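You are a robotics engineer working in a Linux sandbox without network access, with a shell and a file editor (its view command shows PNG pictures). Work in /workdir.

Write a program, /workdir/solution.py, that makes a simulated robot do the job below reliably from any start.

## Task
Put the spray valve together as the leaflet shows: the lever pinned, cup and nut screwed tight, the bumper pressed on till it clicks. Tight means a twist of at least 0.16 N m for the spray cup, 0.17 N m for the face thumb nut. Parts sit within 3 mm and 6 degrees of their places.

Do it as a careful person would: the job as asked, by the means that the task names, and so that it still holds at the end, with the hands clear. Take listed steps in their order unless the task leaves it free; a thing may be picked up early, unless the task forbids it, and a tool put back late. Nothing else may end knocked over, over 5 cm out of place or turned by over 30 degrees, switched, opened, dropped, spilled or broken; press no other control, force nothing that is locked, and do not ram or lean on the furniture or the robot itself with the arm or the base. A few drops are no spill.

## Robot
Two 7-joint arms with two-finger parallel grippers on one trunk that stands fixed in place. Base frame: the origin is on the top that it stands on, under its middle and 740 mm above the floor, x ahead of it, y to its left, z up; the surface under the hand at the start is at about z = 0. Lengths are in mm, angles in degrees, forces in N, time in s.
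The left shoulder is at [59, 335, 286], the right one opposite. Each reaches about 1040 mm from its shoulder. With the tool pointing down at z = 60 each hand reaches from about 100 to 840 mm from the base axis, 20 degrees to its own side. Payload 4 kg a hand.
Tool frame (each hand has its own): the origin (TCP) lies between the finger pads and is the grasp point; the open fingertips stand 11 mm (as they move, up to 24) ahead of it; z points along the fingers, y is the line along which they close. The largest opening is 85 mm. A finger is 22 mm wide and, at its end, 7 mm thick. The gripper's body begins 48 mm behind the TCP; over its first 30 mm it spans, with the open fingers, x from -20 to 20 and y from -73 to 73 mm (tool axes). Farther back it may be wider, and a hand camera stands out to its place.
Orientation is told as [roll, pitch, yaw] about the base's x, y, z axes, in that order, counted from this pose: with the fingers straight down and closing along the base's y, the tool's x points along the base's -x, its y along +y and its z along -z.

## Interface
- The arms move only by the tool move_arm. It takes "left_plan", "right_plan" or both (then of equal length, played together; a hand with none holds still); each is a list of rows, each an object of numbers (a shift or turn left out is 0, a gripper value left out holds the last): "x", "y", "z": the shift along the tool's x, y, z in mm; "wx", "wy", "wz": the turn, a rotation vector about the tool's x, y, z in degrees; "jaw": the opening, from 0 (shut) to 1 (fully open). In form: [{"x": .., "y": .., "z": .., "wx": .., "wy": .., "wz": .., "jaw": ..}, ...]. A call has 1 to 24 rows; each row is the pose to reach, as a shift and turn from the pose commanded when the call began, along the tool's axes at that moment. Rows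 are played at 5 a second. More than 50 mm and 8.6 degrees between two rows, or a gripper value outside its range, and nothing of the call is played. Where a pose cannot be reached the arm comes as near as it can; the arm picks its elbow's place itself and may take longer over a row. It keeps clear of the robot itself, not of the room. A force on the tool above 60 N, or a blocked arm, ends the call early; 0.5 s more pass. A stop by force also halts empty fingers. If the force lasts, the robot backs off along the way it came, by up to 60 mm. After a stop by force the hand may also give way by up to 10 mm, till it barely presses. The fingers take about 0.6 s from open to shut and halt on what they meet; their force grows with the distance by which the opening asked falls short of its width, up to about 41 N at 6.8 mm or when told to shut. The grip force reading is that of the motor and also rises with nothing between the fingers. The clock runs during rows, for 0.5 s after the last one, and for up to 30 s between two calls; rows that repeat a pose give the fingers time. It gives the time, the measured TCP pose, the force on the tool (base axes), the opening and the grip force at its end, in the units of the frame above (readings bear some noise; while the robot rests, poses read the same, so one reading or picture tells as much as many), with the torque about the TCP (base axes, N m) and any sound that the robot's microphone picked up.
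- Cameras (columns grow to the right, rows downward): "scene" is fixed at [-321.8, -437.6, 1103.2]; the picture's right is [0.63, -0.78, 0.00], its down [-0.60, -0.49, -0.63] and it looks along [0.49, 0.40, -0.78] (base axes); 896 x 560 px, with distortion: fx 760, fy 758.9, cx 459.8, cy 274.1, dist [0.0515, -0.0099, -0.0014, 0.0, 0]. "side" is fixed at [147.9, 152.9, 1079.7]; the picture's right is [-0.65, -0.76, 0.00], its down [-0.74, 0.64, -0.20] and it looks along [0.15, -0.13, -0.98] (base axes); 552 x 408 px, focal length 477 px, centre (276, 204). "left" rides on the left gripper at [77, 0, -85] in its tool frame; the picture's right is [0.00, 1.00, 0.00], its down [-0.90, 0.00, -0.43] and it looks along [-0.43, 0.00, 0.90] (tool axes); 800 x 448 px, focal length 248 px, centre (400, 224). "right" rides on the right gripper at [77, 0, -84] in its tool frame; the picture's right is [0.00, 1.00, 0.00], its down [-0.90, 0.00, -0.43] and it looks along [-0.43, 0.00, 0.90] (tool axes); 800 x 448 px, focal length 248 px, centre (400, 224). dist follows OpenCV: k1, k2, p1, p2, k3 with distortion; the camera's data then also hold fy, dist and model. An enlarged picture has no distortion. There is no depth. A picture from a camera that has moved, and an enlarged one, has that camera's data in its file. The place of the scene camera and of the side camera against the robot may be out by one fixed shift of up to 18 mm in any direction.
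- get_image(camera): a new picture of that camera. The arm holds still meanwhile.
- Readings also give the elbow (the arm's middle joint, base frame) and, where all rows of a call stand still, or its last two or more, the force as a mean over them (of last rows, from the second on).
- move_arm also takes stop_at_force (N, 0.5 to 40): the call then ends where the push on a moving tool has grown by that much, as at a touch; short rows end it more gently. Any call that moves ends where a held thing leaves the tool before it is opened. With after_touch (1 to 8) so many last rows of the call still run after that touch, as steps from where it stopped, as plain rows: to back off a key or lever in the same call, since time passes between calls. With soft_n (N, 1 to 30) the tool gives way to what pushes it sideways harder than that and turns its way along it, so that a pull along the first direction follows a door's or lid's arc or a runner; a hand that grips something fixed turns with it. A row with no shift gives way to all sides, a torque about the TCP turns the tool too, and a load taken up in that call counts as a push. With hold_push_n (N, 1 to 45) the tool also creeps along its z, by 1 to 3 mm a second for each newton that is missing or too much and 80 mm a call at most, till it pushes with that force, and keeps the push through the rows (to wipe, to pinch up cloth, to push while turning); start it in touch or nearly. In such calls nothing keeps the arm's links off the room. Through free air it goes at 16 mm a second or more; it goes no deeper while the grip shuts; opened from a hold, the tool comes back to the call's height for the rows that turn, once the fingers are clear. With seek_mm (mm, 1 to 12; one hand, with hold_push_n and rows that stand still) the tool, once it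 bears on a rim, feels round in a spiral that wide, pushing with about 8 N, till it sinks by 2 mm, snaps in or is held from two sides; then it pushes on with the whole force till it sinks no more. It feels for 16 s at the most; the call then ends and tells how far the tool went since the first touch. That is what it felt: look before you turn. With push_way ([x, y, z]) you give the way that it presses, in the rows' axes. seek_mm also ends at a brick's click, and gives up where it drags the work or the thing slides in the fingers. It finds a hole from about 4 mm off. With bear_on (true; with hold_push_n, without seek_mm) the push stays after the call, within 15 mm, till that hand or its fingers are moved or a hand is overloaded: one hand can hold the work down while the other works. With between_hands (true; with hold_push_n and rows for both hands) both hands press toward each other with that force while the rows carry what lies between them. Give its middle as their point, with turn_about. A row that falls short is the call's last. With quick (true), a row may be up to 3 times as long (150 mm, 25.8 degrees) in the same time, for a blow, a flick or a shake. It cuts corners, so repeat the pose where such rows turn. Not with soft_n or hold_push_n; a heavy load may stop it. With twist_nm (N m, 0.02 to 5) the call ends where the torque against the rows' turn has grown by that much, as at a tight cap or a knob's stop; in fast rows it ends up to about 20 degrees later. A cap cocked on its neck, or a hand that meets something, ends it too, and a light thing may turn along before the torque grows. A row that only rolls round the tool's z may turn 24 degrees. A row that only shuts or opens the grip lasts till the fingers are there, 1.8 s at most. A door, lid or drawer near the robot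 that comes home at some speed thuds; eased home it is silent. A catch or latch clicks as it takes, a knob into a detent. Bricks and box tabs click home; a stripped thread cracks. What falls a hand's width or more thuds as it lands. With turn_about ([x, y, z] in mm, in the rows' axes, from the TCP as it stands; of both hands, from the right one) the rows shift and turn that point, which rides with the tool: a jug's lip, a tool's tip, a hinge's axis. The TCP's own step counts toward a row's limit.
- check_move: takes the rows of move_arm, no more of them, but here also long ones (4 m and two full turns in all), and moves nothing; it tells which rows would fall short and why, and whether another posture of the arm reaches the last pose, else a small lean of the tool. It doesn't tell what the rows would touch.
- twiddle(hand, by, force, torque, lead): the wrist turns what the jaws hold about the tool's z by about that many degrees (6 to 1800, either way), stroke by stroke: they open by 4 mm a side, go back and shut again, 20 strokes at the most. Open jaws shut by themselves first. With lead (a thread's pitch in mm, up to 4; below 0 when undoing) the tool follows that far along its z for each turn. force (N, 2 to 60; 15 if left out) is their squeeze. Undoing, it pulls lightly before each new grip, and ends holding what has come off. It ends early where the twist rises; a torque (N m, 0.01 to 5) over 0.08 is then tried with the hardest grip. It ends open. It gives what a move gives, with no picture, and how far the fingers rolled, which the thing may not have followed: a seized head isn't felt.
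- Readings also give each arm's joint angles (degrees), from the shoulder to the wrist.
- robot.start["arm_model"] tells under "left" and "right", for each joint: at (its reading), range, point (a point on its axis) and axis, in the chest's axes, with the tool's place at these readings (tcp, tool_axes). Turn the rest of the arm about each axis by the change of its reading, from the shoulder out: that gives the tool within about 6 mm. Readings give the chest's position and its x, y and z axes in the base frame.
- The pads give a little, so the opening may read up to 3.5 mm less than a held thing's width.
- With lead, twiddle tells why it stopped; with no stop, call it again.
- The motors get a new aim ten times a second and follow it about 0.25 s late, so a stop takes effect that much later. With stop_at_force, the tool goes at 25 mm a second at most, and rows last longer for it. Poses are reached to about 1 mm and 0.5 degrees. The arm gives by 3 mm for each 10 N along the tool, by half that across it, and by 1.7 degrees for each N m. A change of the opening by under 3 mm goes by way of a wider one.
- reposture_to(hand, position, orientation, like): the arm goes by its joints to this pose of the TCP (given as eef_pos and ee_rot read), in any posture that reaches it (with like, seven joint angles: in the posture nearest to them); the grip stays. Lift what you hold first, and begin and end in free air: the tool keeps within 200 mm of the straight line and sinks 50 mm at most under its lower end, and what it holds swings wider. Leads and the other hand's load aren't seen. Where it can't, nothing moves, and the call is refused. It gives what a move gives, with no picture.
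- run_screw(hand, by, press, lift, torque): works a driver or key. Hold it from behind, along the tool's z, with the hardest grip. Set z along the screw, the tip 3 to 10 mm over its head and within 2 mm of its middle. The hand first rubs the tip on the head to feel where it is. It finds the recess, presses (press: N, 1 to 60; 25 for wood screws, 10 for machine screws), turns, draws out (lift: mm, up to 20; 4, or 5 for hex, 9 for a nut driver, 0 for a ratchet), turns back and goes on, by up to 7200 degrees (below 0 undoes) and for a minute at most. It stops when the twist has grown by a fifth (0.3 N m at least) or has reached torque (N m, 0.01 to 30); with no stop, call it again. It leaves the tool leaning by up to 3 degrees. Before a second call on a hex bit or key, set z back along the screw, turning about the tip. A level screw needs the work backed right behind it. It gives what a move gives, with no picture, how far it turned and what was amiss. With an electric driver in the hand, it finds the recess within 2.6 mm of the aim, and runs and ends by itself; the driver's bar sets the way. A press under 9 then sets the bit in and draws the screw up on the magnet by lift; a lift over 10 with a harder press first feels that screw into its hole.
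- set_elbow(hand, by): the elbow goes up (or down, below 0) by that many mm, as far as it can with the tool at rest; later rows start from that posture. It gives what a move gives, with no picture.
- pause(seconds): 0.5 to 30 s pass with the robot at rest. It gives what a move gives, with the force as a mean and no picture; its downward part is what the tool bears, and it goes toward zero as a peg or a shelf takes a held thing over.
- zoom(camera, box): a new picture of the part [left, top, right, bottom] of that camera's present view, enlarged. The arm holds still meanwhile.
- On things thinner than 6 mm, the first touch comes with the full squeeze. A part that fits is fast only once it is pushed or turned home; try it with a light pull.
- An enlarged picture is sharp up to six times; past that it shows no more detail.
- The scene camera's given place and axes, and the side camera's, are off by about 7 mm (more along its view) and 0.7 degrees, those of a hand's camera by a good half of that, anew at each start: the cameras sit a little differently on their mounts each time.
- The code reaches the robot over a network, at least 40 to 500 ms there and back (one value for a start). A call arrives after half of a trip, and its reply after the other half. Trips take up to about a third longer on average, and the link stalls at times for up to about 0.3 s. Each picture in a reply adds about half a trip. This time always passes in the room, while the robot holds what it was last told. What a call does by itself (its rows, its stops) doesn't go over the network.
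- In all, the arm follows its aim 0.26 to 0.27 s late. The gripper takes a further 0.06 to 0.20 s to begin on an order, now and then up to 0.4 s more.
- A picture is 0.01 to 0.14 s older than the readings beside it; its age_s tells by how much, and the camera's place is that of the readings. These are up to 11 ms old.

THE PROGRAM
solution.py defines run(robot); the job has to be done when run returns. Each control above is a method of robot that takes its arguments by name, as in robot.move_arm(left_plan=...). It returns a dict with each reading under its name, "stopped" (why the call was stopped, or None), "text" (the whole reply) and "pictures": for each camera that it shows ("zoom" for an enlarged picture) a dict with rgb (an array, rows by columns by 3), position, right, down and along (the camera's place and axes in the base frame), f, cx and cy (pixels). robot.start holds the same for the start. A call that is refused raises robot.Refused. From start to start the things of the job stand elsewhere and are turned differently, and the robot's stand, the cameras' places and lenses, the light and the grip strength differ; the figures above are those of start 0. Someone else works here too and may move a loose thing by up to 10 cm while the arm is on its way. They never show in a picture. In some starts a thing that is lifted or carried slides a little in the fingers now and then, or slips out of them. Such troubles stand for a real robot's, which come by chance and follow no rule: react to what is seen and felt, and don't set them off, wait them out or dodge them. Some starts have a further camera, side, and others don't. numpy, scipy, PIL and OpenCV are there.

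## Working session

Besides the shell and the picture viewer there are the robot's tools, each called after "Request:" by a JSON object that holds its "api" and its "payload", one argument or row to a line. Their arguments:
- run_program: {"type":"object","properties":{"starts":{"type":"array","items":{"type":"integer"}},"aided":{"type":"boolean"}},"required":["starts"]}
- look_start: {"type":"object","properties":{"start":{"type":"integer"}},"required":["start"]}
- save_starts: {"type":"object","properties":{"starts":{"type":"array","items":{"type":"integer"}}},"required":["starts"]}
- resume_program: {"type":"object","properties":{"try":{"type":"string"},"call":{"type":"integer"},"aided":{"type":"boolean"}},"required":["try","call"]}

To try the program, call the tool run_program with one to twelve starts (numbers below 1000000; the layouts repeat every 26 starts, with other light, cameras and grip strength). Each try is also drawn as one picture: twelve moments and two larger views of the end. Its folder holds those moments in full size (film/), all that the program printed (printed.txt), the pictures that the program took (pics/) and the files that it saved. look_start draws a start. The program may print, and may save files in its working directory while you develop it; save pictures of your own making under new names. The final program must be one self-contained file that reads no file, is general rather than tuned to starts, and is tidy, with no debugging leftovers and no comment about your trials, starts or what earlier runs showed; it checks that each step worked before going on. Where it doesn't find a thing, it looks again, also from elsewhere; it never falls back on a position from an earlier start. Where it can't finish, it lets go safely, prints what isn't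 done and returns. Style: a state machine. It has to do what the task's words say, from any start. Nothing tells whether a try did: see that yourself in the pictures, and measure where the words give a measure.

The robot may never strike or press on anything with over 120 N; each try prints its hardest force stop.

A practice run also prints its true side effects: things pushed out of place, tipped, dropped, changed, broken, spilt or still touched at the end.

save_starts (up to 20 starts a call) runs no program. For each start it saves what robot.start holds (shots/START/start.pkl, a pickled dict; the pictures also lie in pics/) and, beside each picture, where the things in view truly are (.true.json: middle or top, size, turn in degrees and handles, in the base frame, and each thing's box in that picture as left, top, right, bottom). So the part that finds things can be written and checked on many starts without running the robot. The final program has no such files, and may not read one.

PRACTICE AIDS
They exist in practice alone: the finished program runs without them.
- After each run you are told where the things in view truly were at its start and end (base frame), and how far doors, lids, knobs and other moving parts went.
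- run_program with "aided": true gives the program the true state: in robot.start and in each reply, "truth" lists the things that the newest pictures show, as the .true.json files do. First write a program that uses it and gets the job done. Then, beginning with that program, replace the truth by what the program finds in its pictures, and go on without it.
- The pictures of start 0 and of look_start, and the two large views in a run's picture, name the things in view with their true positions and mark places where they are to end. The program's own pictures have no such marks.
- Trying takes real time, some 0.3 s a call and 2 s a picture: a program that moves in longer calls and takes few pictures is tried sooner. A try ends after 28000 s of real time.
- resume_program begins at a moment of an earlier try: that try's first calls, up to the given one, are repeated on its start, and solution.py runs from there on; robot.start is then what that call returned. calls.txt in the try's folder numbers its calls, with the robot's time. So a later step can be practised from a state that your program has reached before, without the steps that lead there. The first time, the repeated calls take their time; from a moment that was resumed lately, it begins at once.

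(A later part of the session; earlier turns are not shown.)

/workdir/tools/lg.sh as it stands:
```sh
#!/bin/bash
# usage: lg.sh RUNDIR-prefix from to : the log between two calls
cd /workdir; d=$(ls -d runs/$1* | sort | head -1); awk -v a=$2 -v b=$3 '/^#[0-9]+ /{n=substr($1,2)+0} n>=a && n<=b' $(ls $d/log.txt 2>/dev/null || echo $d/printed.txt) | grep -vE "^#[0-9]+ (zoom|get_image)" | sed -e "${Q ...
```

```bash
cd /workdir; cat src/j_*.py src/h_*.py; cat tmp/ld.py; cat tmp/exp.py; cat tools/mk.sh; cat tools/ed.py
```

```text
# ------------------------------------------------------------------- grips
# A grip is (penalty, the part's pose, the tool's pose in the part's frame, the opening to come with).

WIDTHS = {BODY: 29.9, RING: 6.5, CARTRIDGE: 21.0, PIN: 15.6, LEVER: 9.9, STRAINER: 13.2, RESTRICTOR: 12.8, CUP: 53.3,
          GASKET: 38.8, FACE: 39.5, NUT: 24.3, BUMPER: 58.7}
# Where the fingertips stand above the foot of a round part, and how much higher they may.
TIP_HEIGHTS = {STRAINER: (7.5, 1.5), RESTRICTOR: (4.5, 1.0), CUP: (8.0, 2.5), GASKET: (2.7, 0.0), FACE: (6.0, 1.0),
               NUT: (6.5, 4.0), BUMPER: (7.0, 6.0)}
# From where to where along its axis a round part is widest.
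WAISTS = {STRAINER: (0.0, 13.4), RESTRICTOR: (0.0, 9.6), CUP: (12.4, 15.3), GASKET: (0.0, 5.3), FACE: (0.0, 11.2),
          NUT: (5.1, 16.0), BUMPER: (0.0, 22.0)}
# What a part lies on in its tray, as corners of blocks round its middle.
CRADLES = {RING: [([-48, y - 3.5, 0], [48, y + 3.5, 12]) for y in (-18, 18)],
           GASKET: [([-27, y - 3, 0], [27, y + 3, 12]) for y in (-12, 12)],
           LEVER: [([x - 4, -30, 0], [x + 4, 30, 12]) for x in (-42, 38)],
           PIN: [([-30, -13, 0], [20, 13, 18])], CARTRIDGE: [([-8, -11, 0], [14, 11, 20])]}


def width_of(part, held):
    """How wide a part is between the fingers; held: its pose in the tool frame."""
    return WIDTHS[part] + 6.0 * (part is LEVER and abs(held[1, 2]) > 0.5)


def tip(part, x=0.0):
    """A point of the fingers' front edge while they hold a part."""
    return np.array([x, 0.0, tip_reach(WIDTHS[part])])


def ring_grip(lean):
    """The fingers on either side of the ring's wire, leaning along it."""
    return reaching(pointing(180.0, lean), tip(RING, -11.0), [0.0, 38.9, -8.3])


def end_grips(part, *rows):
    """Grips on a long part's back end; the rows give the penalty, the lean and the place of the fingers' rear corner."""
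    return [(penalty, reaching(pointing(0.0, lean), tip(part, -11.0), [x, 0.0, z])) for penalty, lean, x, z in rows]


# The pin and the cartridge are taken clear of the posts of their cradles, or of the table.
CARTRIDGE_GRIPS = end_grips(CARTRIDGE, (0, 35, -22.3, -12.3), (40, 28, -25.0, -11.3), (30, 45, -16.5, -11.0),
                            (70, 35, -17.0, -6.8), (70, 45, -13.5, -6.8))
PIN_GRIPS = end_grips(PIN, (0, 0, -18.5, -5.5), (20, -10, -18.5, -2.5), (45, -20, -18.5, 1.0))
LEVER_GRIPS = [turn(X, 90.0 - 90.0 * side) @ reaching(pointing(4.5 * side), tip(LEVER), [-37.5, -10.8 * side, -6.0])
               for side in (1, -1)]
BODY_GRIPS = [placed(pointing(camera), 140.0 * Z) for camera in (0.0, 180.0)]


def leaned(part, grip, lean):
    """An upright grip with the tool leaning about the line along which the fingers close; they reach as low as before."""
    return grip @ shift(x=11.0 * lean / 45.0) @ about(shift(*tip(part, -11.0 * np.sign(lean))), turn(Y, lean))


def upright_grips(part, T, leans):
    """Grips on a round part that stands or leans, with the fingers level; a small one may sit off the middle of the pads."""
    (height, spare), width = TIP_HEIGHTS[part], WIDTHS[part]
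    asides = (0.0, -4.0, 4.0, -8.0, 8.0) if width < 20.0 else (0.0, -3.0, 3.0)
    grips = [(15.0 * lift + 8.0 * abs(aside) + 3.0 * abs(lean),
              leaned(part, reaching(pointing(0.0), tip(part, aside), (height + lift - min(abs(lean) / 10.0, height - 2.3)) * Z), lean))
             for lift in np.unique([0.0, spare]) for lean in leans for aside in (asides if abs(lean) < 10.0 else (0.0,))]
    places = [place for place in (T @ turn(Z, yaw) for yaw in range(0, 360, 10)) if place[2, 2] > 0.5 and abs(place[2, 1]) < 0.2]
    return [(penalty + extra, place, grip, width + gap)
            for place in places for penalty, grip in grips for gap, extra in ((16.0, 0.0), (7.0, 30.0))]


def fallen_grips(part, T, lowest):
    """Grips on a round part that has fallen over; the fingers stay above a height on its axis."""
    waist, tilt = np.linspace(*WAISTS[part], 15)[:, None] * Z, np.degrees(np.arccos(np.clip(T[2, 2], -1.0, 1.0)))
    if tilt < 25.0:
        return []
    grips = []
    for slant, camera, depth, aside in itertools.product(range(45, 181, 15), (0.0, 180.0), (6.0, 3.0, 0.0, -3.0), range(-15, 16, 3)):
        grip = reaching(pointing(180.0, slant) @ turn(Z, camera), tip(part, aside) - depth * Z, waist.mean(0))
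        x, _, z = (carry(inverse(grip), waist) - tip(part)).T
        cover = np.mean((np.abs(x) < 10.5) & (z < -0.5))
        clear = carry(grip, [tip(part, -11.0), tip(part, 11.0)])[:, 2].min() >= lowest
        if clear and cover > 0.3 and abs(slant - tilt) < 50.0:
            grips.append((0.5 * abs(slant - tilt) + 60.0 * (1.0 - cover) + 0.1 * camera + 3.0 * (6.0 - depth) + abs(aside), grip))
    yaws = range(0, 360, 30) if tilt > 170.0 else (bearing(T[2, :3]),)
    return [(penalty, T @ turn(Z, yaw), grip, WIDTHS[part] + 12.0) for yaw in yaws for penalty, grip in grips]


def lying_grips(part, T, grips, lifts):
    """Grips on a long part, also a little higher up and with the fingers less open."""
    up = np.sign(T[2, 2])
    return [(penalty + 15.0 * lift + extra, T, raised(grip, up * lift), WIDTHS[part] + gap)
            for penalty, grip in grips for lift in lifts for gap, extra in ((13.0, 0.0), (7.0, 30.0))]


def brim_grips(part, T):
    """Grips with a corner of the fingers on the very top of a part, which keep them above a tray's rim."""
    grips = [(150.0 + 3.0 * abs(lean), reaching(pointing(0.0, lean), tip(part, -11.0 * side), [-2.5 * side, 0.0, part.high[2] - 2.8]))
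             for side in (1, -1) for lean in (5.0 * side, 15.0 * side, 22.0 * side)]
    return [(penalty, T @ turn(Z, yaw), grip, WIDTHS[part] + 7.0) for yaw in range(0, 360, 10) for penalty, grip in grips if T[2, 2] > 0.9]


def on_edge(part, T):
    return part is LEVER and abs(T[2, 2]) < 0.5


def edge_grips(T):
    """Grips on the lever as it stands on edge. It counts as rolled part of the way and as hanging lower than it does,
    so that it is let go leaning, just above the table, and tips onto its side."""
    frame, rows = shift(*carry(T, [-25.0, -9.9, 0.0])) @ turn(Z, bearing(T[:3, 0])), []
    for roll, camera, lean in itertools.product((40.0, -40.0), (0.0, 180.0), (0.0, -15.0, 15.0)):
        place = about(frame, turn(X, roll)) @ T
        place = place @ shift(z=-14.0 * np.sign(place[2, 2]))
        tool = leaned(LEVER, frame @ reaching(pointing(camera), tip(LEVER), -4.0 * Z), lean)
        rows += [(2.0 * abs(lean) + extra, place, inverse(place) @ tool, opening) for opening, extra in ((29.0, 0.0), (23.0, 30.0))]
    return rows


def ring_grips(T, leans):
    return [(15.0 * lift + lean - 45.0, T @ turn(Z, yaw), raised(grip, lift), WIDTHS[RING] + 7.5) for yaw in range(0, 360, 10)
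            for lean in leans for grip in (ring_grip(lean), mirrored(ring_grip(lean))) for lift in (0.0, 2.0, 4.5, 7.0)]


def working_grips(part, T):
    """The grips with which a part that lies so can be put straight into its place."""
    if part is BODY:
        return [(0.0, T, grip, WIDTHS[part] + 25.0) for grip in BODY_GRIPS]
    if on_edge(part, T):
        return []
    if part is LEVER:
        return lying_grips(part, T, [(-5.0 * lean, leaned(part, LEVER_GRIPS[int(T[2, 2] < 0)], lean)) for lean in (0.0, -5.0, -10.0)],
                           (0.0, 2.0, 4.0))
    if part.round_about is X:
        return lying_grips(part, T, PIN_GRIPS if part is PIN else CARTRIDGE_GRIPS, (0.0, 1.5, 3.0))
    if part is RING:
        return ring_grips(T, (45.0,))
    return upright_grips(part, T, (0.0, -7.0, 7.0)) + fallen_grips(part, T, TIP_HEIGHTS[part][0])


def moving_grips(part, T):
    """Further grips, which will do for moving a part to a better place."""
    leans = (0.0, -15.0, 15.0, -30.0, 30.0, -45.0, 45.0)
    if part is RING:
        return ring_grips(T, (45.0, 55.0, 65.0))
    if part in TIP_HEIGHTS:
        return upright_grips(part, T, leans) + fallen_grips(part, T, -4.0) + (brim_grips(part, T) if part is STRAINER else [])
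    if on_edge(part, T):
        return edge_grips(T)
    if part is LEVER or part.round_about is X:
        grip = LEVER_GRIPS[int(T[2, 2] < 0)] if part is LEVER else reaching(pointing(0.0), tip(part), [-7.5, 0.0, -5.5])
        grips = [(2.0 * abs(lean), leaned(part, grip @ turn(Z, by), lean)) for by in (0.0, 180.0) for lean in leans[:5]
                 if part is not PIN or lean * (90.0 - by) <= 0.0]
        return lying_grips(part, T, grips, (0.0, 1.5))
    return working_grips(part, T)


def rest_for(part, grip):
    """How a part that is held so is best set down; a round one as near to upright as the tool allows."""
    back = -grip[:3, 2]
    if part.round_about is not Z:
        return part.resting(np.sign(back[2]) * Z)
    ups = [R[2, 2] * Z + abs(R[2, 0]) * unit(back * [1, 1, 0]) for R in part.rests] + [-Z] * (part in MARKS)
    return part.resting(max(ups, key=lambda up: up[2] + 9.0 * min(up @ back - 0.6, 0.0)))


# ------------------------------------------------------------------- parts

class Part:
    """A thing to be found. rests: the ways it can lie, as turns of its frame; the first is the usual one."""

    def __init__(self, name, shape, rests=(np.eye(4),), round_about=None, levels=(0.0, 4.0), yaws=(-180.0, 180.0), grain=0.25):
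        self.name, self.shape, self.round_about, self.levels, self.yaws = name, shape, round_about, levels, yaws
        self.outlines = [carry(piece.pose, piece.skin()) for piece in shape]
        self.skin, self.hulls = np.vstack(self.outlines), self.outlines
        self.low, self.high = self.skin.min(0), self.skin.max(0)
        self.middle = (self.low + self.high) / 2
        self.radius = float(np.linalg.norm(self.skin - self.middle, axis=1).max())
        self.grain = np.clip(self.radius / 110.0, grain, 0.6)
        self.rests = [self.settled(R) for R in rests]

    def foot(self, T):
        return float(carry(T, self.skin)[:, 2].min())

    def centre(self, T):
        return carry(T, self.middle)

    def has_yaw(self, T):
        """Whether turning it about the vertical changes its look."""
        return self.round_about is None or abs(T[2, :3] @ self.round_about) < 0.9

    def settled(self, R):
        """The part turned so, on the table at the origin."""
        return shift(*-self.centre(R)[:2], -self.foot(R)) @ R

    def resting(self, up):
        """The part settled with a direction of its own frame turned up."""
        return self.settled(swing(up, Z))

    def reversed(self, T):
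        return T @ about(shift(*self.middle), UPSIDE_DOWN)

    def solids(self, T):
        if self.round_about is Z:
            return [post(T, outline[:, 0].max(), outline[:, 2].min(), outline[:, 2].max()) for outline in self.outlines]
        return [block(T, outline.min(0), outline.max(0)) for outline in self.outlines]


def bar(a, b, width, height, weight=1.0):
    a, b = np.array(a), np.array(b)
    aside = unit(b - a)[::-1] * [-1, 1] * width / 2
    return Prism([a - aside, b - aside, b + aside, a + aside], -height / 2, height / 2, weight=weight)


def sheet_lines(*lines):
    return Wire([carry(shift(z=5.0) @ turn(Y, 30.0), [(0, a, b), (0, c, d)]) for a, b, c, d in lines])


HINGE, BORE = np.array([38.0, 0.0, 158.0]), np.array([26.0, 0.0, 130.6])
PLATE_TOP, SPIGOT_TOP = 18.5, 179.8
LEVER_EYE = shift(52.4, 9.2)
UPRIGHT, UPSIDE_DOWN, LYING = np.eye(4), turn(Y, 180.0), turn(Y, 90.0)

LEAFLET = Part("leaflet", [sheet_lines(
    (-210, -1, 210, -1), (-200, 5, 200, 5), (-200, 94, 200, 94), *((y, 5, y, 94) for y in (-200, -41, 120, 200)),
    (-163, 10, -77, 10), (-163, 81, -77, 81), (-163, 10, -163, 81), (-77, 10, -77, 81))], levels=(4.0,), yaws=(-12.0, 12.0))
LEAFLET.hulls = [np.array([(x, y, z) for x, z in ((0, 0), (155, 270)) for y in (-210, 210)])]
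TRAY = Part("tray", [painted("grey", brick([-170, -130, 0], [170, 130, 13]))], levels=(0.0,), yaws=(-90.0, 90.0))
BODY = Part("valve body", [
    brick([-74.1, -59.3, 0], [74.1, 59.3, PLATE_TOP]),
    painted("black", Lathe([(0, 28, 0), (14.8, 28, 0.3), (14.8, 115, 0), (0, 115, 0)])),
    brick([-14.5, -14.5, 115], [1, 14.5, 147], weight=0.2), brick([-14.5, -14.5, 147], [14.5, 14.5, 156.5], weight=0.2),
    Lathe([(9, 156, 0), (13.4, 156, 0), (13.4, 168, 0.5), (9, 168, 0)], weight=0.5),
    painted("brass", Lathe([(7.1, 166, 0), (10.9, 166, 0), (10.9, 168, 1), (10.9, 179.3, 1.5), (7.1, 179.7, 1.5)], weight=1.5)),
    Lathe([(7.2, 2, 0), (14.9, 2, 0), (14.9, 25.3, 1), (7.2, 25.7, 1)], shift(z=BORE[2]) @ ALONG_X),
    *(tube(3.8, 7.7, y, y + 3.6, shift(*HINGE) @ ALONG_Y) for y in (-12.3, 8.7)),
    *(brick([14, y, 151.8], [32, y + 3.6, 164.2], weight=0.6) for y in (-12.3, 8.7))], levels=(0.0,))
RING = Part("hold-open ring", [Hoop(38.9, 2.5)], round_about=Z, levels=(0.0, 12.0))
CARTRIDGE = Part("valve cartridge", [
    Lathe([(0, -18, 0), (3.8, -18, 0.5), (4.5, -17.3, 0), (4.5, -12, 0), (0, -12, 0)], ALONG_X, 0.6),
    painted("brass", Prism(polygon(6, 18.0), -12, -4, ALONG_X @ turn(Z, 30.0))),
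    painted("brass", Lathe([(0, -4, 0), (6.9, -4, 0.5), (6.9, 7.8, 0.7), (6.9, 9.7, 0.7), (6.9, 17, 0), (5.9, 18, 1),
                            (0, 18, 0)], ALONG_X))], round_about=X, levels=(0.0, 10.0))
PIN = Part("pivot pin", [
    painted("black", Prism(polygon(8, 15.5), -23.7, -6, ALONG_X)),
    Lathe([(0, -6, 0), (3, -6, 0.5), (3, 21, 0), (1.85, 24.1, 1), (0, 24.1, 0)], ALONG_X)], round_about=X, levels=(0.0, 10.0))
LEVER = Part("squeeze lever", [
    painted("green", bar((-59.9, -12.6), (-9.9, -8.7), 9.7, 15.4)), bar((-9.9, -8.7), (16.1, 3.5), 4.3, 14.0, 0.7),
    bar((16.1, 3.5), (49.3, 4.0), 4.3, 14.0, 0.7), tube(3.2, 8.0, -7.5, 7.5, LEVER_EYE)],
    (UPRIGHT, turn(X, 180.0), turn(X, 90.0) @ turn(Z, -14.5), turn(X, -90.0) @ turn(Z, -12.6)), levels=(0.0, 12.0))
STRAINER = Part("mesh strainer", [
    painted("brass", tube(0, 6.5, 0, 1.8, weight=0.5)), Lathe([(5.5, 1.8, 0), (6.3, 1.8, 0.1), (6.3, 11.7, 0), (5.5, 11.7, 0)]),
    painted("brass", Lathe([(5, 11.7, 0), (6.55, 11.7, 0.3), (6.55, 13.4, 1), (5, 13.4, 1)]))], (UPRIGHT, LYING), Z)
RESTRICTOR = Part("flow restrictor", [painted("orange", tube(1.5, 6.4, 0, 9.6))], (UPRIGHT, LYING), Z)
CUP = Part("spray cup", [
    Lathe([(11.5, 0, 0.5), (15, 0, 0.5), (15, 12.4, 0), (26.85, 12.4, 0.5), (26.85, 15.3, 1), (24, 15.3, 0), (24, 27.5, 1),
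           (21.15, 27.5, 1), (21.15, 18.6, 0.4), (0, 18.6, 0), (0, 12, 0), (11.5, 12, 0)]),
    painted("brass", Lathe([(0, 18.6, 0), (2.9, 18.6, 0), (2.9, 44.9, 1), (2.1, 45.7, 1), (0, 45.7, 0)]))],
    (UPRIGHT, turn(Y, 103.0), turn(Y, 140.0)), Z)
GASKET = Part("face gasket", [painted("red", tube(14, 19.95, 0, 5.3))], round_about=Z, levels=(0.0, 12.0))
FACE = Part("spray face", [painted("white", Lathe([(3.4, 0, 1), (19.85, 0, 0.5), (19.85, 11.2, 1), (3.4, 11.2, 2.5)]))],
            (UPRIGHT, LYING), Z)
NUT = Part("face thumb nut", [painted("brass", Lathe([(3.3, 0, 1), (8, 0, 0.5), (8, 5.1, 0), (12, 5.1, 1), (12, 16, 1),
                                                      (3.3, 16, 1)]))], (UPRIGHT, LYING, turn(Y, 52.0), UPSIDE_DOWN), Z)
BUMPER = Part("rubber bumper", [painted("green", tube(24.2, 28.4, 0, 22.0))], (UPRIGHT, LYING), Z, grain=0.6)
# The tops of these parts are dark on one circle and bright on another; their bottoms are bright on both.
MARKS = {FACE: (16.3, 12.0), STRAINER: (4.2, 5.7)}
import sys; sys.path.insert(0,'/workdir/tools')
from L import *
import re
np.set_printoptions(suppress=True,precision=1,linewidth=200)
ALL={p.name:p for p in (LEAFLET,TRAY,BODY,HEAD,FOOT,*LOOSE)}
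def load(run,call):
    d=sorted(glob.glob('/workdir/runs/%s*'%run))[0]
    s=pickle.load(open(d+'/state_%d.pkl'%call,'rb'))
    rb=Fake(); rb.start={**pickle.load(open('/workdir/shots/0/start.pkl','rb')),**s['start']}
    for l in open(d+'/log.txt' if os.path.exists(d+'/log.txt') else d+'/printed.txt'):
        m=re.match(r'#(\d+) \w+ ([lr])\d* .*p=(\[.*?\]) r=(\[.*?\]).* w=([\d.]+) q=(\[.*?\])',l)
        if m and int(m[1])<=call:
            h={'l':'left','r':'right'}[m[2]]
            rb.start.update({h+'_eef_pos':eval(m[3]),h+'_ee_rot':eval(m[4]),h+'_gripper_width':float(m[5]),h+'_joint angles':eval(m[6])})
    job=Job(rb); hand={h.side:h for h in job.hands}
    job.worker, job.holder = hand[s["worker"]], hand.get(s["holder"])
    job.todo = [ALL[n] for n in s["todo"]] if "todo" in s else [p for p in job.todo[:-1] if p.name not in s["done"]] + [RING]
    job.bench.cradles, job.bench.fallen = {ALL[n]: v for n, v in s.get("cradles", {}).items()}, {ALL.get(n) for n in s.get("fallen", [])}
    for h,row in zip(job.hands,s['hands']):
        h.correction,h.bias,h.aim,name,h.held,h.width,h.way_out=row; h.part=ALL.get(name)
    b=job.bench
    b.fixtures=[(ALL[n],T) for n,T in s['fixtures']]
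    b.places,b.fitted=({ALL[n]:T for n,T in s[k].items()} for k in ('places','fitted'))
    job.room.things=s['things']
    return job
def sights(run):
    d=sorted(glob.glob('/workdir/runs/%s*'%run))[0]; out=[]
    with open(d+'/sights.pkl','rb') as f:
        while True:
            try: out.append(dict(pickle.load(f),dir=d))
            except EOFError: return out
def pic_of(d,n):
    calls=[int(l.split()[0]) for l in open(d+'/calls.txt') if l.split()[-1:]==['zoom']]
    pics=sorted(glob.glob(d+'/pics/*_zoom.png'),key=lambda f:int(os.path.basename(f).split('_')[0]))
    return pics[calls.index(n)-len(calls)]
def views_of(s):
    vs=[]
    for n,side,P,opening in s['views']:
        v=loadview(pic_of(s['dir'],n)); assert norm(v.eye-P[:3,3])<15; v.pose=P; v.opening=opening; v.number=n; vs.append(v)
    return vs
def scenery_of(s): return [(ALL[n].shape if n in ALL else FINGER,U) for n,U in s['scenery']]
def sight_at(run,n,k=0): return [s for s in sights(run) if s['views'][-1][0]==n][k]

_plain_stand = Job.stand_body
_done = []
def _stand(self):
    if _done:
        self.todo = [p for p in self.todo if p in _done[0]]
        if self.todo[0] is BODY and len(_done) > 1: return self.next_part()
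    else:
        if norm(self.bench.places[STRAINER][:2, 3] - [184, 474]) < 15:
            _done.extend([(BODY, STRAINER), 1]); return "stand_body"
        _done.append((BODY, PIN, LEVER)); return "stand_body"
    state = _plain_stand(self)
    _done.append(1)
    f = self.fetcher
    roll = 66.0 if self.bench.places[LEVER][1, 3] > 0 else -66.0
    for k in range(3):
        hand = f.lift(LEVER, None, self.hands)
        T = hand.pose @ hand.held
        frame = shift(*carry(T, [-25.0, -9.9, 0.0])) @ turn(Z, bearing(T[:3, 0]))
        place = about(frame, turn(X, roll)) @ T
        place = place @ shift(z=-31.0 * np.sign(place[2, 2]))
        hand.held = inverse(hand.pose) @ place
        f.put_down(hand, f.setting(LEVER, self.hands))
        hand.make_way()
        self.bench.fallen.add(PIN)
        self.bench.survey((BODY, LEVER))
        print("SPOILT", TRUTH["lever"], self.bench.places[LEVER][2, :3])
        if 60 < TRUTH["lever"]["tilt"] < 120: break
        roll = -roll
    return state
Job.stand_body = _stand
#!/bin/bash
# usage: [EXP=file] mk.sh [stop expression] [resume pickle] [state] -> solution.py made of src + dev
cd /workdir; cat src/[a-z]_*.py tools/dev.py $EXP > solution.py; python -m py_compile solution.py
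python -c "import json,sys; a=sys.argv[1:]+['']*3; json.dump({'stop':a[0],'resume':a[1] and '/workdir/'+a[1],'state':a[2]},open('/workdir/tmp/conf.json','w'))" "$@"

def sub(f,a,b,n=1):
    f='/workdir/src/'+[x for x in __import__('os').listdir('/workdir/src') if x.startswith(f+'_')][0]
    s=open(f).read(); assert s.count(a)>=1,(f,a); open(f,'w').write(s.replace(a,b,n))
def between(f,a,b,new):
    f='/workdir/src/'+[x for x in __import__('os').listdir('/workdir/src') if x.startswith(f+'_')][0]
    s=open(f).read(); i=s.index(a); j=s.index(b,i) if b else len(s); open(f,'w').write(s[:i]+new+s[j:])
```

```bash
cd /workdir; W=170 tools/lg.sh 060_start25 84 125; echo; W=170 tools/lg.sh 060_start46 250 300
```

```text
  SEE ring [83, 84] sp=[1,1,1,1,2,1] sup=0.50 merit=0.50 moved=[1.2,0.4,1.1]/[-1.8,0,0.4]
  SEE ring [83, 84] sp=[5,1,5,2,6,2] sup=0.50 merit=0.50 moved=[1.2,0.4,1.1]/[-1.9,0.1,0.2]
#85 rp r  p=[358.6,-488.9,376.4] r=[0,0,180] F=[0,0,0.1] w=54.5 t=176
#86 mv l1  p=[410.8,118.2,230.6] r=[2,45,16] F=[0,0.1,0.7] w=6.3 t=177
#87 mv l1  p=[409.9,116.8,230.1] r=[2,45,16] F=[-0.9,-0.1,0.8] w=6.3 t=178
#88 mv l1  p=[409.2,117.9,230.3] r=[2,45,16] F=[0.1,-0.3,-0.5] w=6.3 t=179
#89 mv l1  p=[410.2,117.2,230.0] r=[2,45,16] F=[-0.2,0.8,-0.8] w=6.3 t=180
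#90 mv l24 sf5.0 p=[371.7,119.5,88.9] r=[-12,51,40] F=[-0.5,0.7,0.3] w=6.3 t=188
#91 mv l8 sf5.0 p=[371.5,109.8,43.2] r=[-3,55,52] F=[0.4,-0.7,-0.3] w=6.3 t=191
#92 mv l7 sf2.5 p=[371.4,109.9,42.3] r=[-3,55,52] F=[-0.2,-0.9,0] w=6.3 t=192 STOP: row 3 force
#93 mv l1  p=[371.4,109.9,42.8] r=[-3,55,52] F=[-0.2,0.3,-0.6] w=6.3 t=193
  SEE ring [94] sp=[8,8,0,0,0,0] sup=0.45 merit=0.45 moved=[1.7,-2.0,0]/[0,0,0]
  SEE body [94] sp=[4,4,0,0,0,2] sup=0.51 merit=0.51 moved=[-0.2,-0.6,0]/[0,0,0]
NOTE held [-1.91  1.34 -0.  ]
#95 mv l1 sf4.0 p=[369.6,111.0,43.9] r=[-3,55,52] F=[-0.9,0.3,0.1] w=6.3 t=195
  SEE ring [96] sp=[8,8,0,0,0,0] sup=0.47 merit=0.47 moved=[-1.6,0.6,0]/[0,0,0]
  SEE body [96] sp=[4,4,0,0,0,2] sup=0.53 merit=0.53 moved=[0.1,0.4,0]/[0,0,0.4]
NOTE held [ 1.62  0.82 -0.  ]
#97 mv l1 sf4.0 p=[371.7,111.5,42.6] r=[-3,55,52] F=[0.3,-0.3,0] w=6.3 t=197
  SEE ring [98] sp=[8,8,0,0,0,0] sup=0.50 merit=0.50 moved=[0.2,0.2,0]/[0,0,0]
  SEE body [98] sp=[4,4,0,0,0,2] sup=0.52 merit=0.52 moved=[0,0.1,0]/[0,0,0.3]
NOTE held [-0.37  0.14 -0.  ]
#99 mv l2  p=[371.6,111.6,42.7] r=[-2,55,52] F=[-0.9,-0.3,1.5] w=12.2 t=199
#100 mv l2 sf8.0 p=[383.5,129.6,57.2] r=[-2,55,52] F=[-0.1,0.8,-1.3] w=12.2 t=201
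#101 mv l5 sf8.0 p=[387.8,205.9,102.1] r=[-2,55,52] F=[-0.5,-0.7,-0.2] w=12.2 t=205
STATE centre_ring hold-open ring call=101 t=205 real=374 
#102 rp l  p=[397.5,79.0,314.0] r=[0,0,-8] F=[0,-0.1,0.1] w=12.2 t=208
#103 rp l  p=[397.1,79.2,273.9] r=[0,0,-8] F=[-0.1,0,0.6] w=12.2 t=210
  SEE ring [104] sp=[20,20,0,0,0,0] sup=0.47 merit=0.47 moved=[-0.6,-0.1,0]/[0,0,0]
  SEE body [104] sp=[4,4,0,0,0,2] sup=0.57 merit=0.57 moved=[0.1,0.3,0]/[0,0,0.1]
#105 rp l  p=[397.5,78.4,273.7] r=[0,0,142] F=[-0.7,-1.2,1.2] w=12.2 t=218
  SEE ring [106] sp=[20,20,0,0,0,0] sup=0.66 merit=0.66 moved=[-1.5,0.3,0]/[0,0,0]
  SEE body [106] sp=[4,4,0,0,0,2] sup=0.69 merit=0.66 moved=[0.1,0.8,0]/[0,0,0.3]
NOTE ring [ 0.69  0.4  -0.  ] [ 1.6   0.48 -0.  ]
STATE insert_cartridge valve cartridge call=106 t=218 real=394 
  PLAN valve cartridge right cost=111 cam=88 open=34 tcp=[278.3,392.5,34.1]
#107 rp l  p=[359.3,490.0,375.9] r=[0,0,-180] F=[0.3,-0.8,0.3] w=12.2 t=222
#108 rp r  p=[401.8,-89.8,261.3] r=[-22,0,-180] F=[-0.6,0.3,0.5] w=54.5 t=225
#109 rp r  p=[274.5,310.0,282.1] r=[0,28,-92] F=[0.2,-0.4,-0.5] w=54.5 t=229
#110 rp r  p=[274.6,329.0,116.4] r=[0,28,-92] F=[0.1,-0.9,-0.3] w=54.5 t=231
#111 mv r1  p=[274.9,328.7,116.3] r=[0,28,-92] F=[-0.3,0,0.6] w=33.6 t=232
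#113 rp r  p=[276.8,393.2,80.9] r=[0,28,-92] F=[0.2,0.2,0] w=33.6 t=234
  SEE cartridge [112, 114] sp=[6,6,4,0,0,10] sup=0.58 merit=0.53 moved=[-0.4,-0.3,-0.4]/[0,0,-0.4]
  SEE cartridge [112, 114] sp=[2,2,0,0,0,2] sup=0.57 merit=0.53 moved=[0,0,0]/[0,0,0]
  PLAN valve cartridge right cost=95 cam=88 open=34 tcp=[277.8,392.2,34.1]
#115 mv r8 sf4.0 p=[276.6,393.1,41.2] r=[0,28,-92] F=[0,-0.1,0.2] w=33.6 t=238
#116 mv r5 sf4.0 p=[276.0,392.7,35.2] r=[0,28,-92] F=[-0.3,-0.3,0] w=33.6 t=240
  SEE cartridge [117] sp=[2,2,0,0,0,0] sup=0.65 merit=0.62 moved=[0.1,0.2,0]/[0,0,0]
#118 mv r1  p=[277.2,392.0,34.1] r=[0,28,-92] F=[0.1,-0.2,0.7] w=33.6 t=242
#119 mv r1  p=[276.2,392.5,34.2] r=[0,28,-92] F=[0.5,0.9,-0.6] w=33.6 t=243
#120 mv r1  p=[276.4,392.4,34.0] r=[0,28,-92] F=[-0.4,-0.1,0.1] w=20.8 t=244
#121 mv r3 sf8.0 p=[276.6,392.7,80.9] r=[0,28,-92] F=[0.2,0.8,-0.1] w=20.8 t=247
#122 rp r  p=[275.7,373.9,246.1] r=[0,28,-92] F=[0.1,-0.1,-0.6] w=20.8 t=249
#123 rp r  p=[402.4,-90.9,261.0] r=[-22,0,-180] F=[0.2,0.1,-0.1] w=20.8 t=253
#124 rp r  p=[358.9,-489.6,376.0] r=[0,0,-180] F=[-0.7,-0.9,-0.3] w=20.8 t=256
#125 rp r  p=[493.1,78.4,145.5] r=[0,28,0] F=[0.1,0.2,0.7] w=20.8 t=263

  SEE body [248, 250] sp=[4,4,2,0,0,3] sup=0.69 merit=0.65 moved=[0.4,-0.2,0]/[0,0,0.4]
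  SEE strainer [248, 250] sp=[1,1,4,0,0,0] sup=0.56 merit=0.32 moved=[-0.2,0.5,-2.3]/[0,0,0]
NOTE stra 0.6 -1.4
STATE drop_in flow restrictor call=250 t=451 real=1184 
  PLAN flow restrictor right cost=36 cam=-120 open=29 tcp=[316.1,261.6,32.8]
#251 rp l  p=[360.3,490.2,375.7] r=[0,0,-180] F=[0.2,0.1,-0.3] w=22.8 t=458
#252 rp r  p=[233.5,-115.2,278.8] r=[22,0,-40] F=[-0.3,-0.5,0.6] w=24.1 t=462
#253 rp r  p=[348.2,316.9,104.8] r=[0,0,60] F=[-0.3,-0.2,0] w=24.1 t=470
#254 mv r1  p=[348.2,316.9,104.9] r=[0,0,60] F=[-0.1,0.4,0.1] w=28.7 t=471
#256 rp r  p=[316.2,261.2,70.1] r=[0,0,60] F=[0.1,0,-0.7] w=28.7 t=474
  SEE restrictor [255, 257] sp=[6,6,4,0,0,0] sup=0.67 merit=0.67 moved=[-0.2,-0.6,-2.6]/[0,0,0]
  PLAN flow restrictor right cost=17 cam=-120 open=29 tcp=[315.9,261.1,30.2]
#258 rp r  p=[316.6,261.2,67.1] r=[0,0,60] F=[0.3,0,0.4] w=28.7 t=475
#259 mv r6 sf4.0 p=[317.0,260.8,38.3] r=[0,0,60] F=[-0.6,0.7,-0.6] w=28.7 t=477
#260 mv r6 sf4.0 p=[317.0,260.1,30.2] r=[0,0,60] F=[0.4,-0.4,0] w=28.7 t=479
  SEE restrictor [261] sp=[2,2,0,0,0,0] sup=0.63 merit=0.63 moved=[0.6,1.2,0]/[0,0,0]
#262 mv r1  p=[315.7,261.2,31.4] r=[0,0,60] F=[0,-0.3,-0.2] w=28.7 t=480
#263 mv r1  p=[316.1,260.0,30.4] r=[0,0,60] F=[-0.2,0.2,0.1] w=28.7 t=481
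#264 mv r1  p=[316.1,260.0,30.5] r=[0,0,60] F=[-0.6,0.3,0] w=13.0 t=482
#265 mv r2 sf8.0 p=[315.8,259.7,67.2] r=[0,0,60] F=[0.1,0.4,-0.7] w=13.0 t=484
#266 rp r  p=[385.9,50.4,253.6] r=[0,0,30] F=[0.8,-0.6,0] w=13.0 t=487
#267 rp l  p=[486.3,186.8,274.7] r=[22,0,140] F=[-0.7,-0.1,0.1] w=22.8 t=489
  SEE body [268, 269] sp=[4,4,2,0,0,3] sup=0.61 merit=0.53 moved=[-0.1,0.5,0.6]/[0,0,-0.3]
  SEE restrictor [270, 271] sp=[1,1,1,1,2,1] sup=0.43 merit=0.35 moved=[0.8,0.5,0.6]/[-0.1,2.0,0]
  SEE restrictor [270, 271] sp=[5,1,5,2,6,2] sup=0.52 merit=0.42 moved=[-0.2,-0.3,2.3]/[-0.4,2.5,0]
#272 rp l  p=[359.1,490.0,376.4] r=[0,0,-180] F=[0,-0.4,-0.5] w=22.8 t=493
#273 mv r3  p=[360.9,36.4,242.5] r=[0,2,30] F=[0.1,-0.4,-0.4] w=13.0 t=494
#274 mv r6 sf3.0 p=[361.2,37.1,209.8] r=[0,2,30] F=[0,-0.8,0.3] w=13.0 t=496
#275 mv r10 sf3.0 p=[361.2,37.1,204.6] r=[0,2,30] F=[-0.1,0.2,0.1] w=13.0 t=498 STOP: row 6 force
#276 mv r5 hold_push=6.0 push_way=[0,0,1.0] seek_mm=3.0 p=[361.5,37.0,204.5] r=[0,2,31] F=[-1.4,-0.1,0.3] w=13.0 t=509 STOP: stopped in row 5 (right hand): it sank and be
    TEXT: the right tool went since the first touch: [0.1, -0.4, 0]
#277 mv r5 hold_push=6.0 push_way=[0,0,1.0] seek_mm=3.0 p=[361.5,38.0,204.5] r=[0,2,30] F=[-7.7,-2.7,7.4] w=13.0 t=526
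    TEXT: the right tool went since the first touch: [-0.2, 0.7, 0]
#278 mv r5 hold_push=6.0 push_way=[0,0,1.0] seek_mm=3.0 p=[359.5,37.8,204.5] r=[-1,0,30] F=[-0.2,0.1,2.1] w=13.0 t=543
    TEXT: the right tool went since the first touch: [-1.8, 0.2, 0]
In drop_in: the flow restrictor does not go into its place
STATE recover flow restrictor call=278 t=543 real=1441 
#279 mv r3 sf8.0 p=[361.2,37.3,251.0] r=[0,3,30] F=[1.3,-0.2,0.7] w=13.0 t=545
#280 rp r  p=[360.9,-491.0,376.2] r=[0,0,-180] F=[0.2,0.8,0.3] w=13.0 t=552
STATE survey flow restrictor call=280 t=552 real=1458 
#281 rp l  p=[300.2,229.4,470.3] r=[0,0,0] F=[0.1,0.2,0] w=22.8 t=559
#287 rp r  p=[300.6,-231.0,470.0] r=[0,0,0] F=[0.2,0,0] w=13.0 t=566
STATE drop_in flow restrictor call=292 t=566 real=1554 
#293 rp l  p=[359.8,489.2,375.9] r=[0,0,180] F=[-0.7,-0.6,-0.4] w=22.8 t=577
#294 rp r  p=[386.7,52.1,251.8] r=[0,2,30] F=[-0.1,0.2,-0.6] w=13.0 t=581
#295 rp l  p=[486.8,187.7,274.7] r=[22,0,140] F=[-0.1,0,-0.4] w=22.8 t=584
  SEE body [296, 297] sp=[4,4,2,0,0,3] sup=0.67 merit=0.61 moved=[0.2,0.1,0.4]/[0,0,0.2]
  SEE restrictor [298, 299] sp=[1,1,1,1,2,1] sup=0.55 merit=0.44 moved=[-0.1,0,0.2]/[0,0.2,0]
  SEE restrictor [298, 299] sp=[5,1,5,2,6,2] sup=0.56 merit=0.44 moved=[-0.1,0,0.2]/[0.1,0.2,0]
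#300 rp l  p=[359.7,489.7,375.1] r=[0,0,180] F=[0.1,0,0.7] w=22.8 t=589
```

```bash
cd /workdir; W=170 tools/lg.sh 060_start54 262 320; ls runs/060_start54* runs/060_start25*
```

```text
#262 mv l3  p=[257.2,89.6,176.5] r=[0,-20,-91] F=[-0.1,-0.8,0.9] w=24.6 t=465
#263 mv l3 sf8.0 p=[258.4,79.8,177.2] r=[0,0,-90] F=[-0.3,0.8,1.2] w=24.6 t=467
STATE push_home pivot pin call=263 t=467 real=1136 
#264 mv l1  p=[258.3,79.7,176.9] r=[0,0,-90] F=[0.2,0.3,-1.1] w=0 t=468
  SEE body [265] sp=[4,4,0,0,0,3] sup=0.65 merit=0.59 moved=[-0.1,-0.1,0]/[0,0,-0.3]
  SEE pin [266] sp=[7,1,1,0,0,1] sup=0.53 merit=0.49 moved=[-0.2,-6.4,-0.4]/[0,0,2.3]
#267 mv l1 sf6.0 p=[257.9,83.3,177.0] r=[0,0,-91] F=[0.3,-0.8,-0.5] w=0 t=470
#268 mv l18 sf3.0 p=[258.2,97.1,177.4] r=[0,0,-91] F=[-1.3,-1.2,-0.6] w=0 t=474 STOP: row 18 force
#269 mv l5 hold_push=5.0 push_way=[1.0,0,0] p=[258.2,97.3,177.0] r=[0,0,-91] F=[-0.6,-5.7,0.1] w=0 t=476
#270 mv l2  p=[257.9,80.6,176.6] r=[0,0,-90] F=[-0.8,0.3,-0.7] w=0 t=477
  SEE body [271] sp=[4,4,0,0,0,3] sup=0.66 merit=0.37 moved=[0.1,0.1,0]/[0,0,0.6]
  SEE pin [272] sp=[7,1,1,0,0,1] sup=0.55 merit=0.53 moved=[-0.3,4.7,0.2]/[0,0,0.3]
#273 mv l1 sf8.0 p=[257.8,80.6,176.6] r=[0,0,-90] F=[-0.1,-0.4,0] w=0 t=479
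#274 mv l4 sf8.0 p=[257.7,80.9,257.7] r=[0,0,-90] F=[-0.1,0,0.1] w=0 t=482
STATE hang_lever squeeze lever call=274 t=482 real=1223 
#275 rp l  p=[360.5,489.7,375.8] r=[0,0,-180] F=[0.1,-1.2,0.2] w=0 t=491
#276 mv r1  p=[345.2,119.0,131.2] r=[90,26,-1] F=[-0.6,0.5,0.2] w=14.9 t=492
#277 mv r13  p=[288.5,119.9,80.1] r=[27,61,-66] F=[-0.3,-0.3,0.1] w=14.9 t=495
#278 mv r1  p=[288.5,120.0,80.2] r=[27,61,-66] F=[0,0.6,-0.3] w=24.0 t=496
#279 mv r4 sf8.0 p=[284.0,76.6,101.2] r=[27,61,-66] F=[0,-0.2,0.5] w=24.0 t=499
    TEXT: right hand out of reach, approached as far as the arm can: row 3 (row 3: joint 4 at its end (1 is at the shoulder); short by 3.0 mm and 0 degrees)
  SEE lever [280] sp=[2,2,2,0,0,8] sup=0.65 merit=0.59 moved=[-1.8,-0.4,-0.8]/[0,0,-1.9]
STATE drop_in mesh strainer call=280 t=499 real=1273 
  PLAN mesh strainer right cost=201 cam=-150 open=29 tcp=[-14.9,281.1,28.0]
In drop_in: the right hand finds no way to its goal
STATE recover mesh strainer call=280 t=499 real=1287 
#281 mv l2  p=[360.4,489.6,375.8] r=[0,0,180] F=[0.2,-0.9,-0.5] w=13.7 t=515
#282 rp r  p=[360.2,-491.4,376.1] r=[0,0,180] F=[0.6,-0.3,0.7] w=24.0 t=524
STATE survey mesh strainer call=282 t=524 real=1318 
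#283 rp l  p=[299.9,230.1,469.9] r=[0,0,0] F=[0.5,-0.1,-0.4] w=13.7 t=533
#289 rp r  p=[300.7,-230.6,470.4] r=[0,0,0] F=[0.4,-0.5,-0.2] w=24.0 t=541
  FIND mesh strainer 0.15 [258,99,25] truth None
#299 rp r  p=[360.2,-490.8,376.2] r=[0,0,-180] F=[0.6,0.1,0.2] w=24.0 t=554
#300 rp l  p=[400.0,119.7,430.2] r=[0,0,180] F=[-0.6,-0.1,-0.4] w=13.7 t=565
#306 rp l  p=[360.6,489.9,375.6] r=[0,0,180] F=[0.5,-0.7,-1.0] w=13.7 t=570
#307 rp r  p=[401.1,-119.8,430.2] r=[0,0,-180] F=[-0.6,0.3,-0.2] w=24.0 t=574
STATE drop_in mesh strainer call=314 t=574 real=1526 
  PLAN mesh strainer right cost=176 cam=30 open=29 tcp=[-16.3,283.1,28.0]
In drop_in: the right hand finds no way to its goal
STATE recover mesh strainer call=314 t=574 real=1539 
#315 rp r  p=[360.1,-490.4,375.9] r=[0,0,-180] F=[-0.1,-0.7,0.5] w=24.0 t=593
STATE survey mesh strainer call=315 t=593 real=1557 
#316 rp l  p=[300.0,229.9,469.5] r=[0,0,0] F=[-0.1,-0.7,0.1] w=13.7 t=600
runs/060_start25:
calls.txt
film
film.png
log.txt
pics
printed.txt
sights.pkl
solution.py
state_0.pkl
state_101.pkl
state_106.pkl
state_14.pkl
state_141.pkl
state_142.pkl
state_154.pkl
state_155.pkl
state_156.pkl
state_168.pkl
state_169.pkl
state_170.pkl
state_182.pkl
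state_183.pkl
state_184.pkl
state_196.pkl
state_197.pkl
state_198.pkl
state_2.pkl
state_210.pkl
state_211.pkl
state_212.pkl
state_224.pkl
state_225.pkl
state_226.pkl
state_238.pkl
state_239.pkl
state_59.pkl

runs/060_start54:
calls.txt
film
film.png
log.txt
pics
printed.txt
sights.pkl
solution.py
state_0.pkl
state_121.pkl
state_125.pkl
state_173.pkl
state_184.pkl
state_2.pkl
state_263.pkl
state_274.pkl
state_280.pkl
state_282.pkl
state_314.pkl
state_315.pkl
state_349.pkl
state_403.pkl
state_407.pkl
state_431.pkl
state_435.pkl
state_461.pkl
state_474.pkl
state_478.pkl
state_503.pkl
state_507.pkl
state_51.pkl
state_533.pkl
state_537.pkl
state_567.pkl
state_585.pkl
state_589.pkl
state_620.pkl
state_624.pkl
state_628.pkl
state_90.pkl
```

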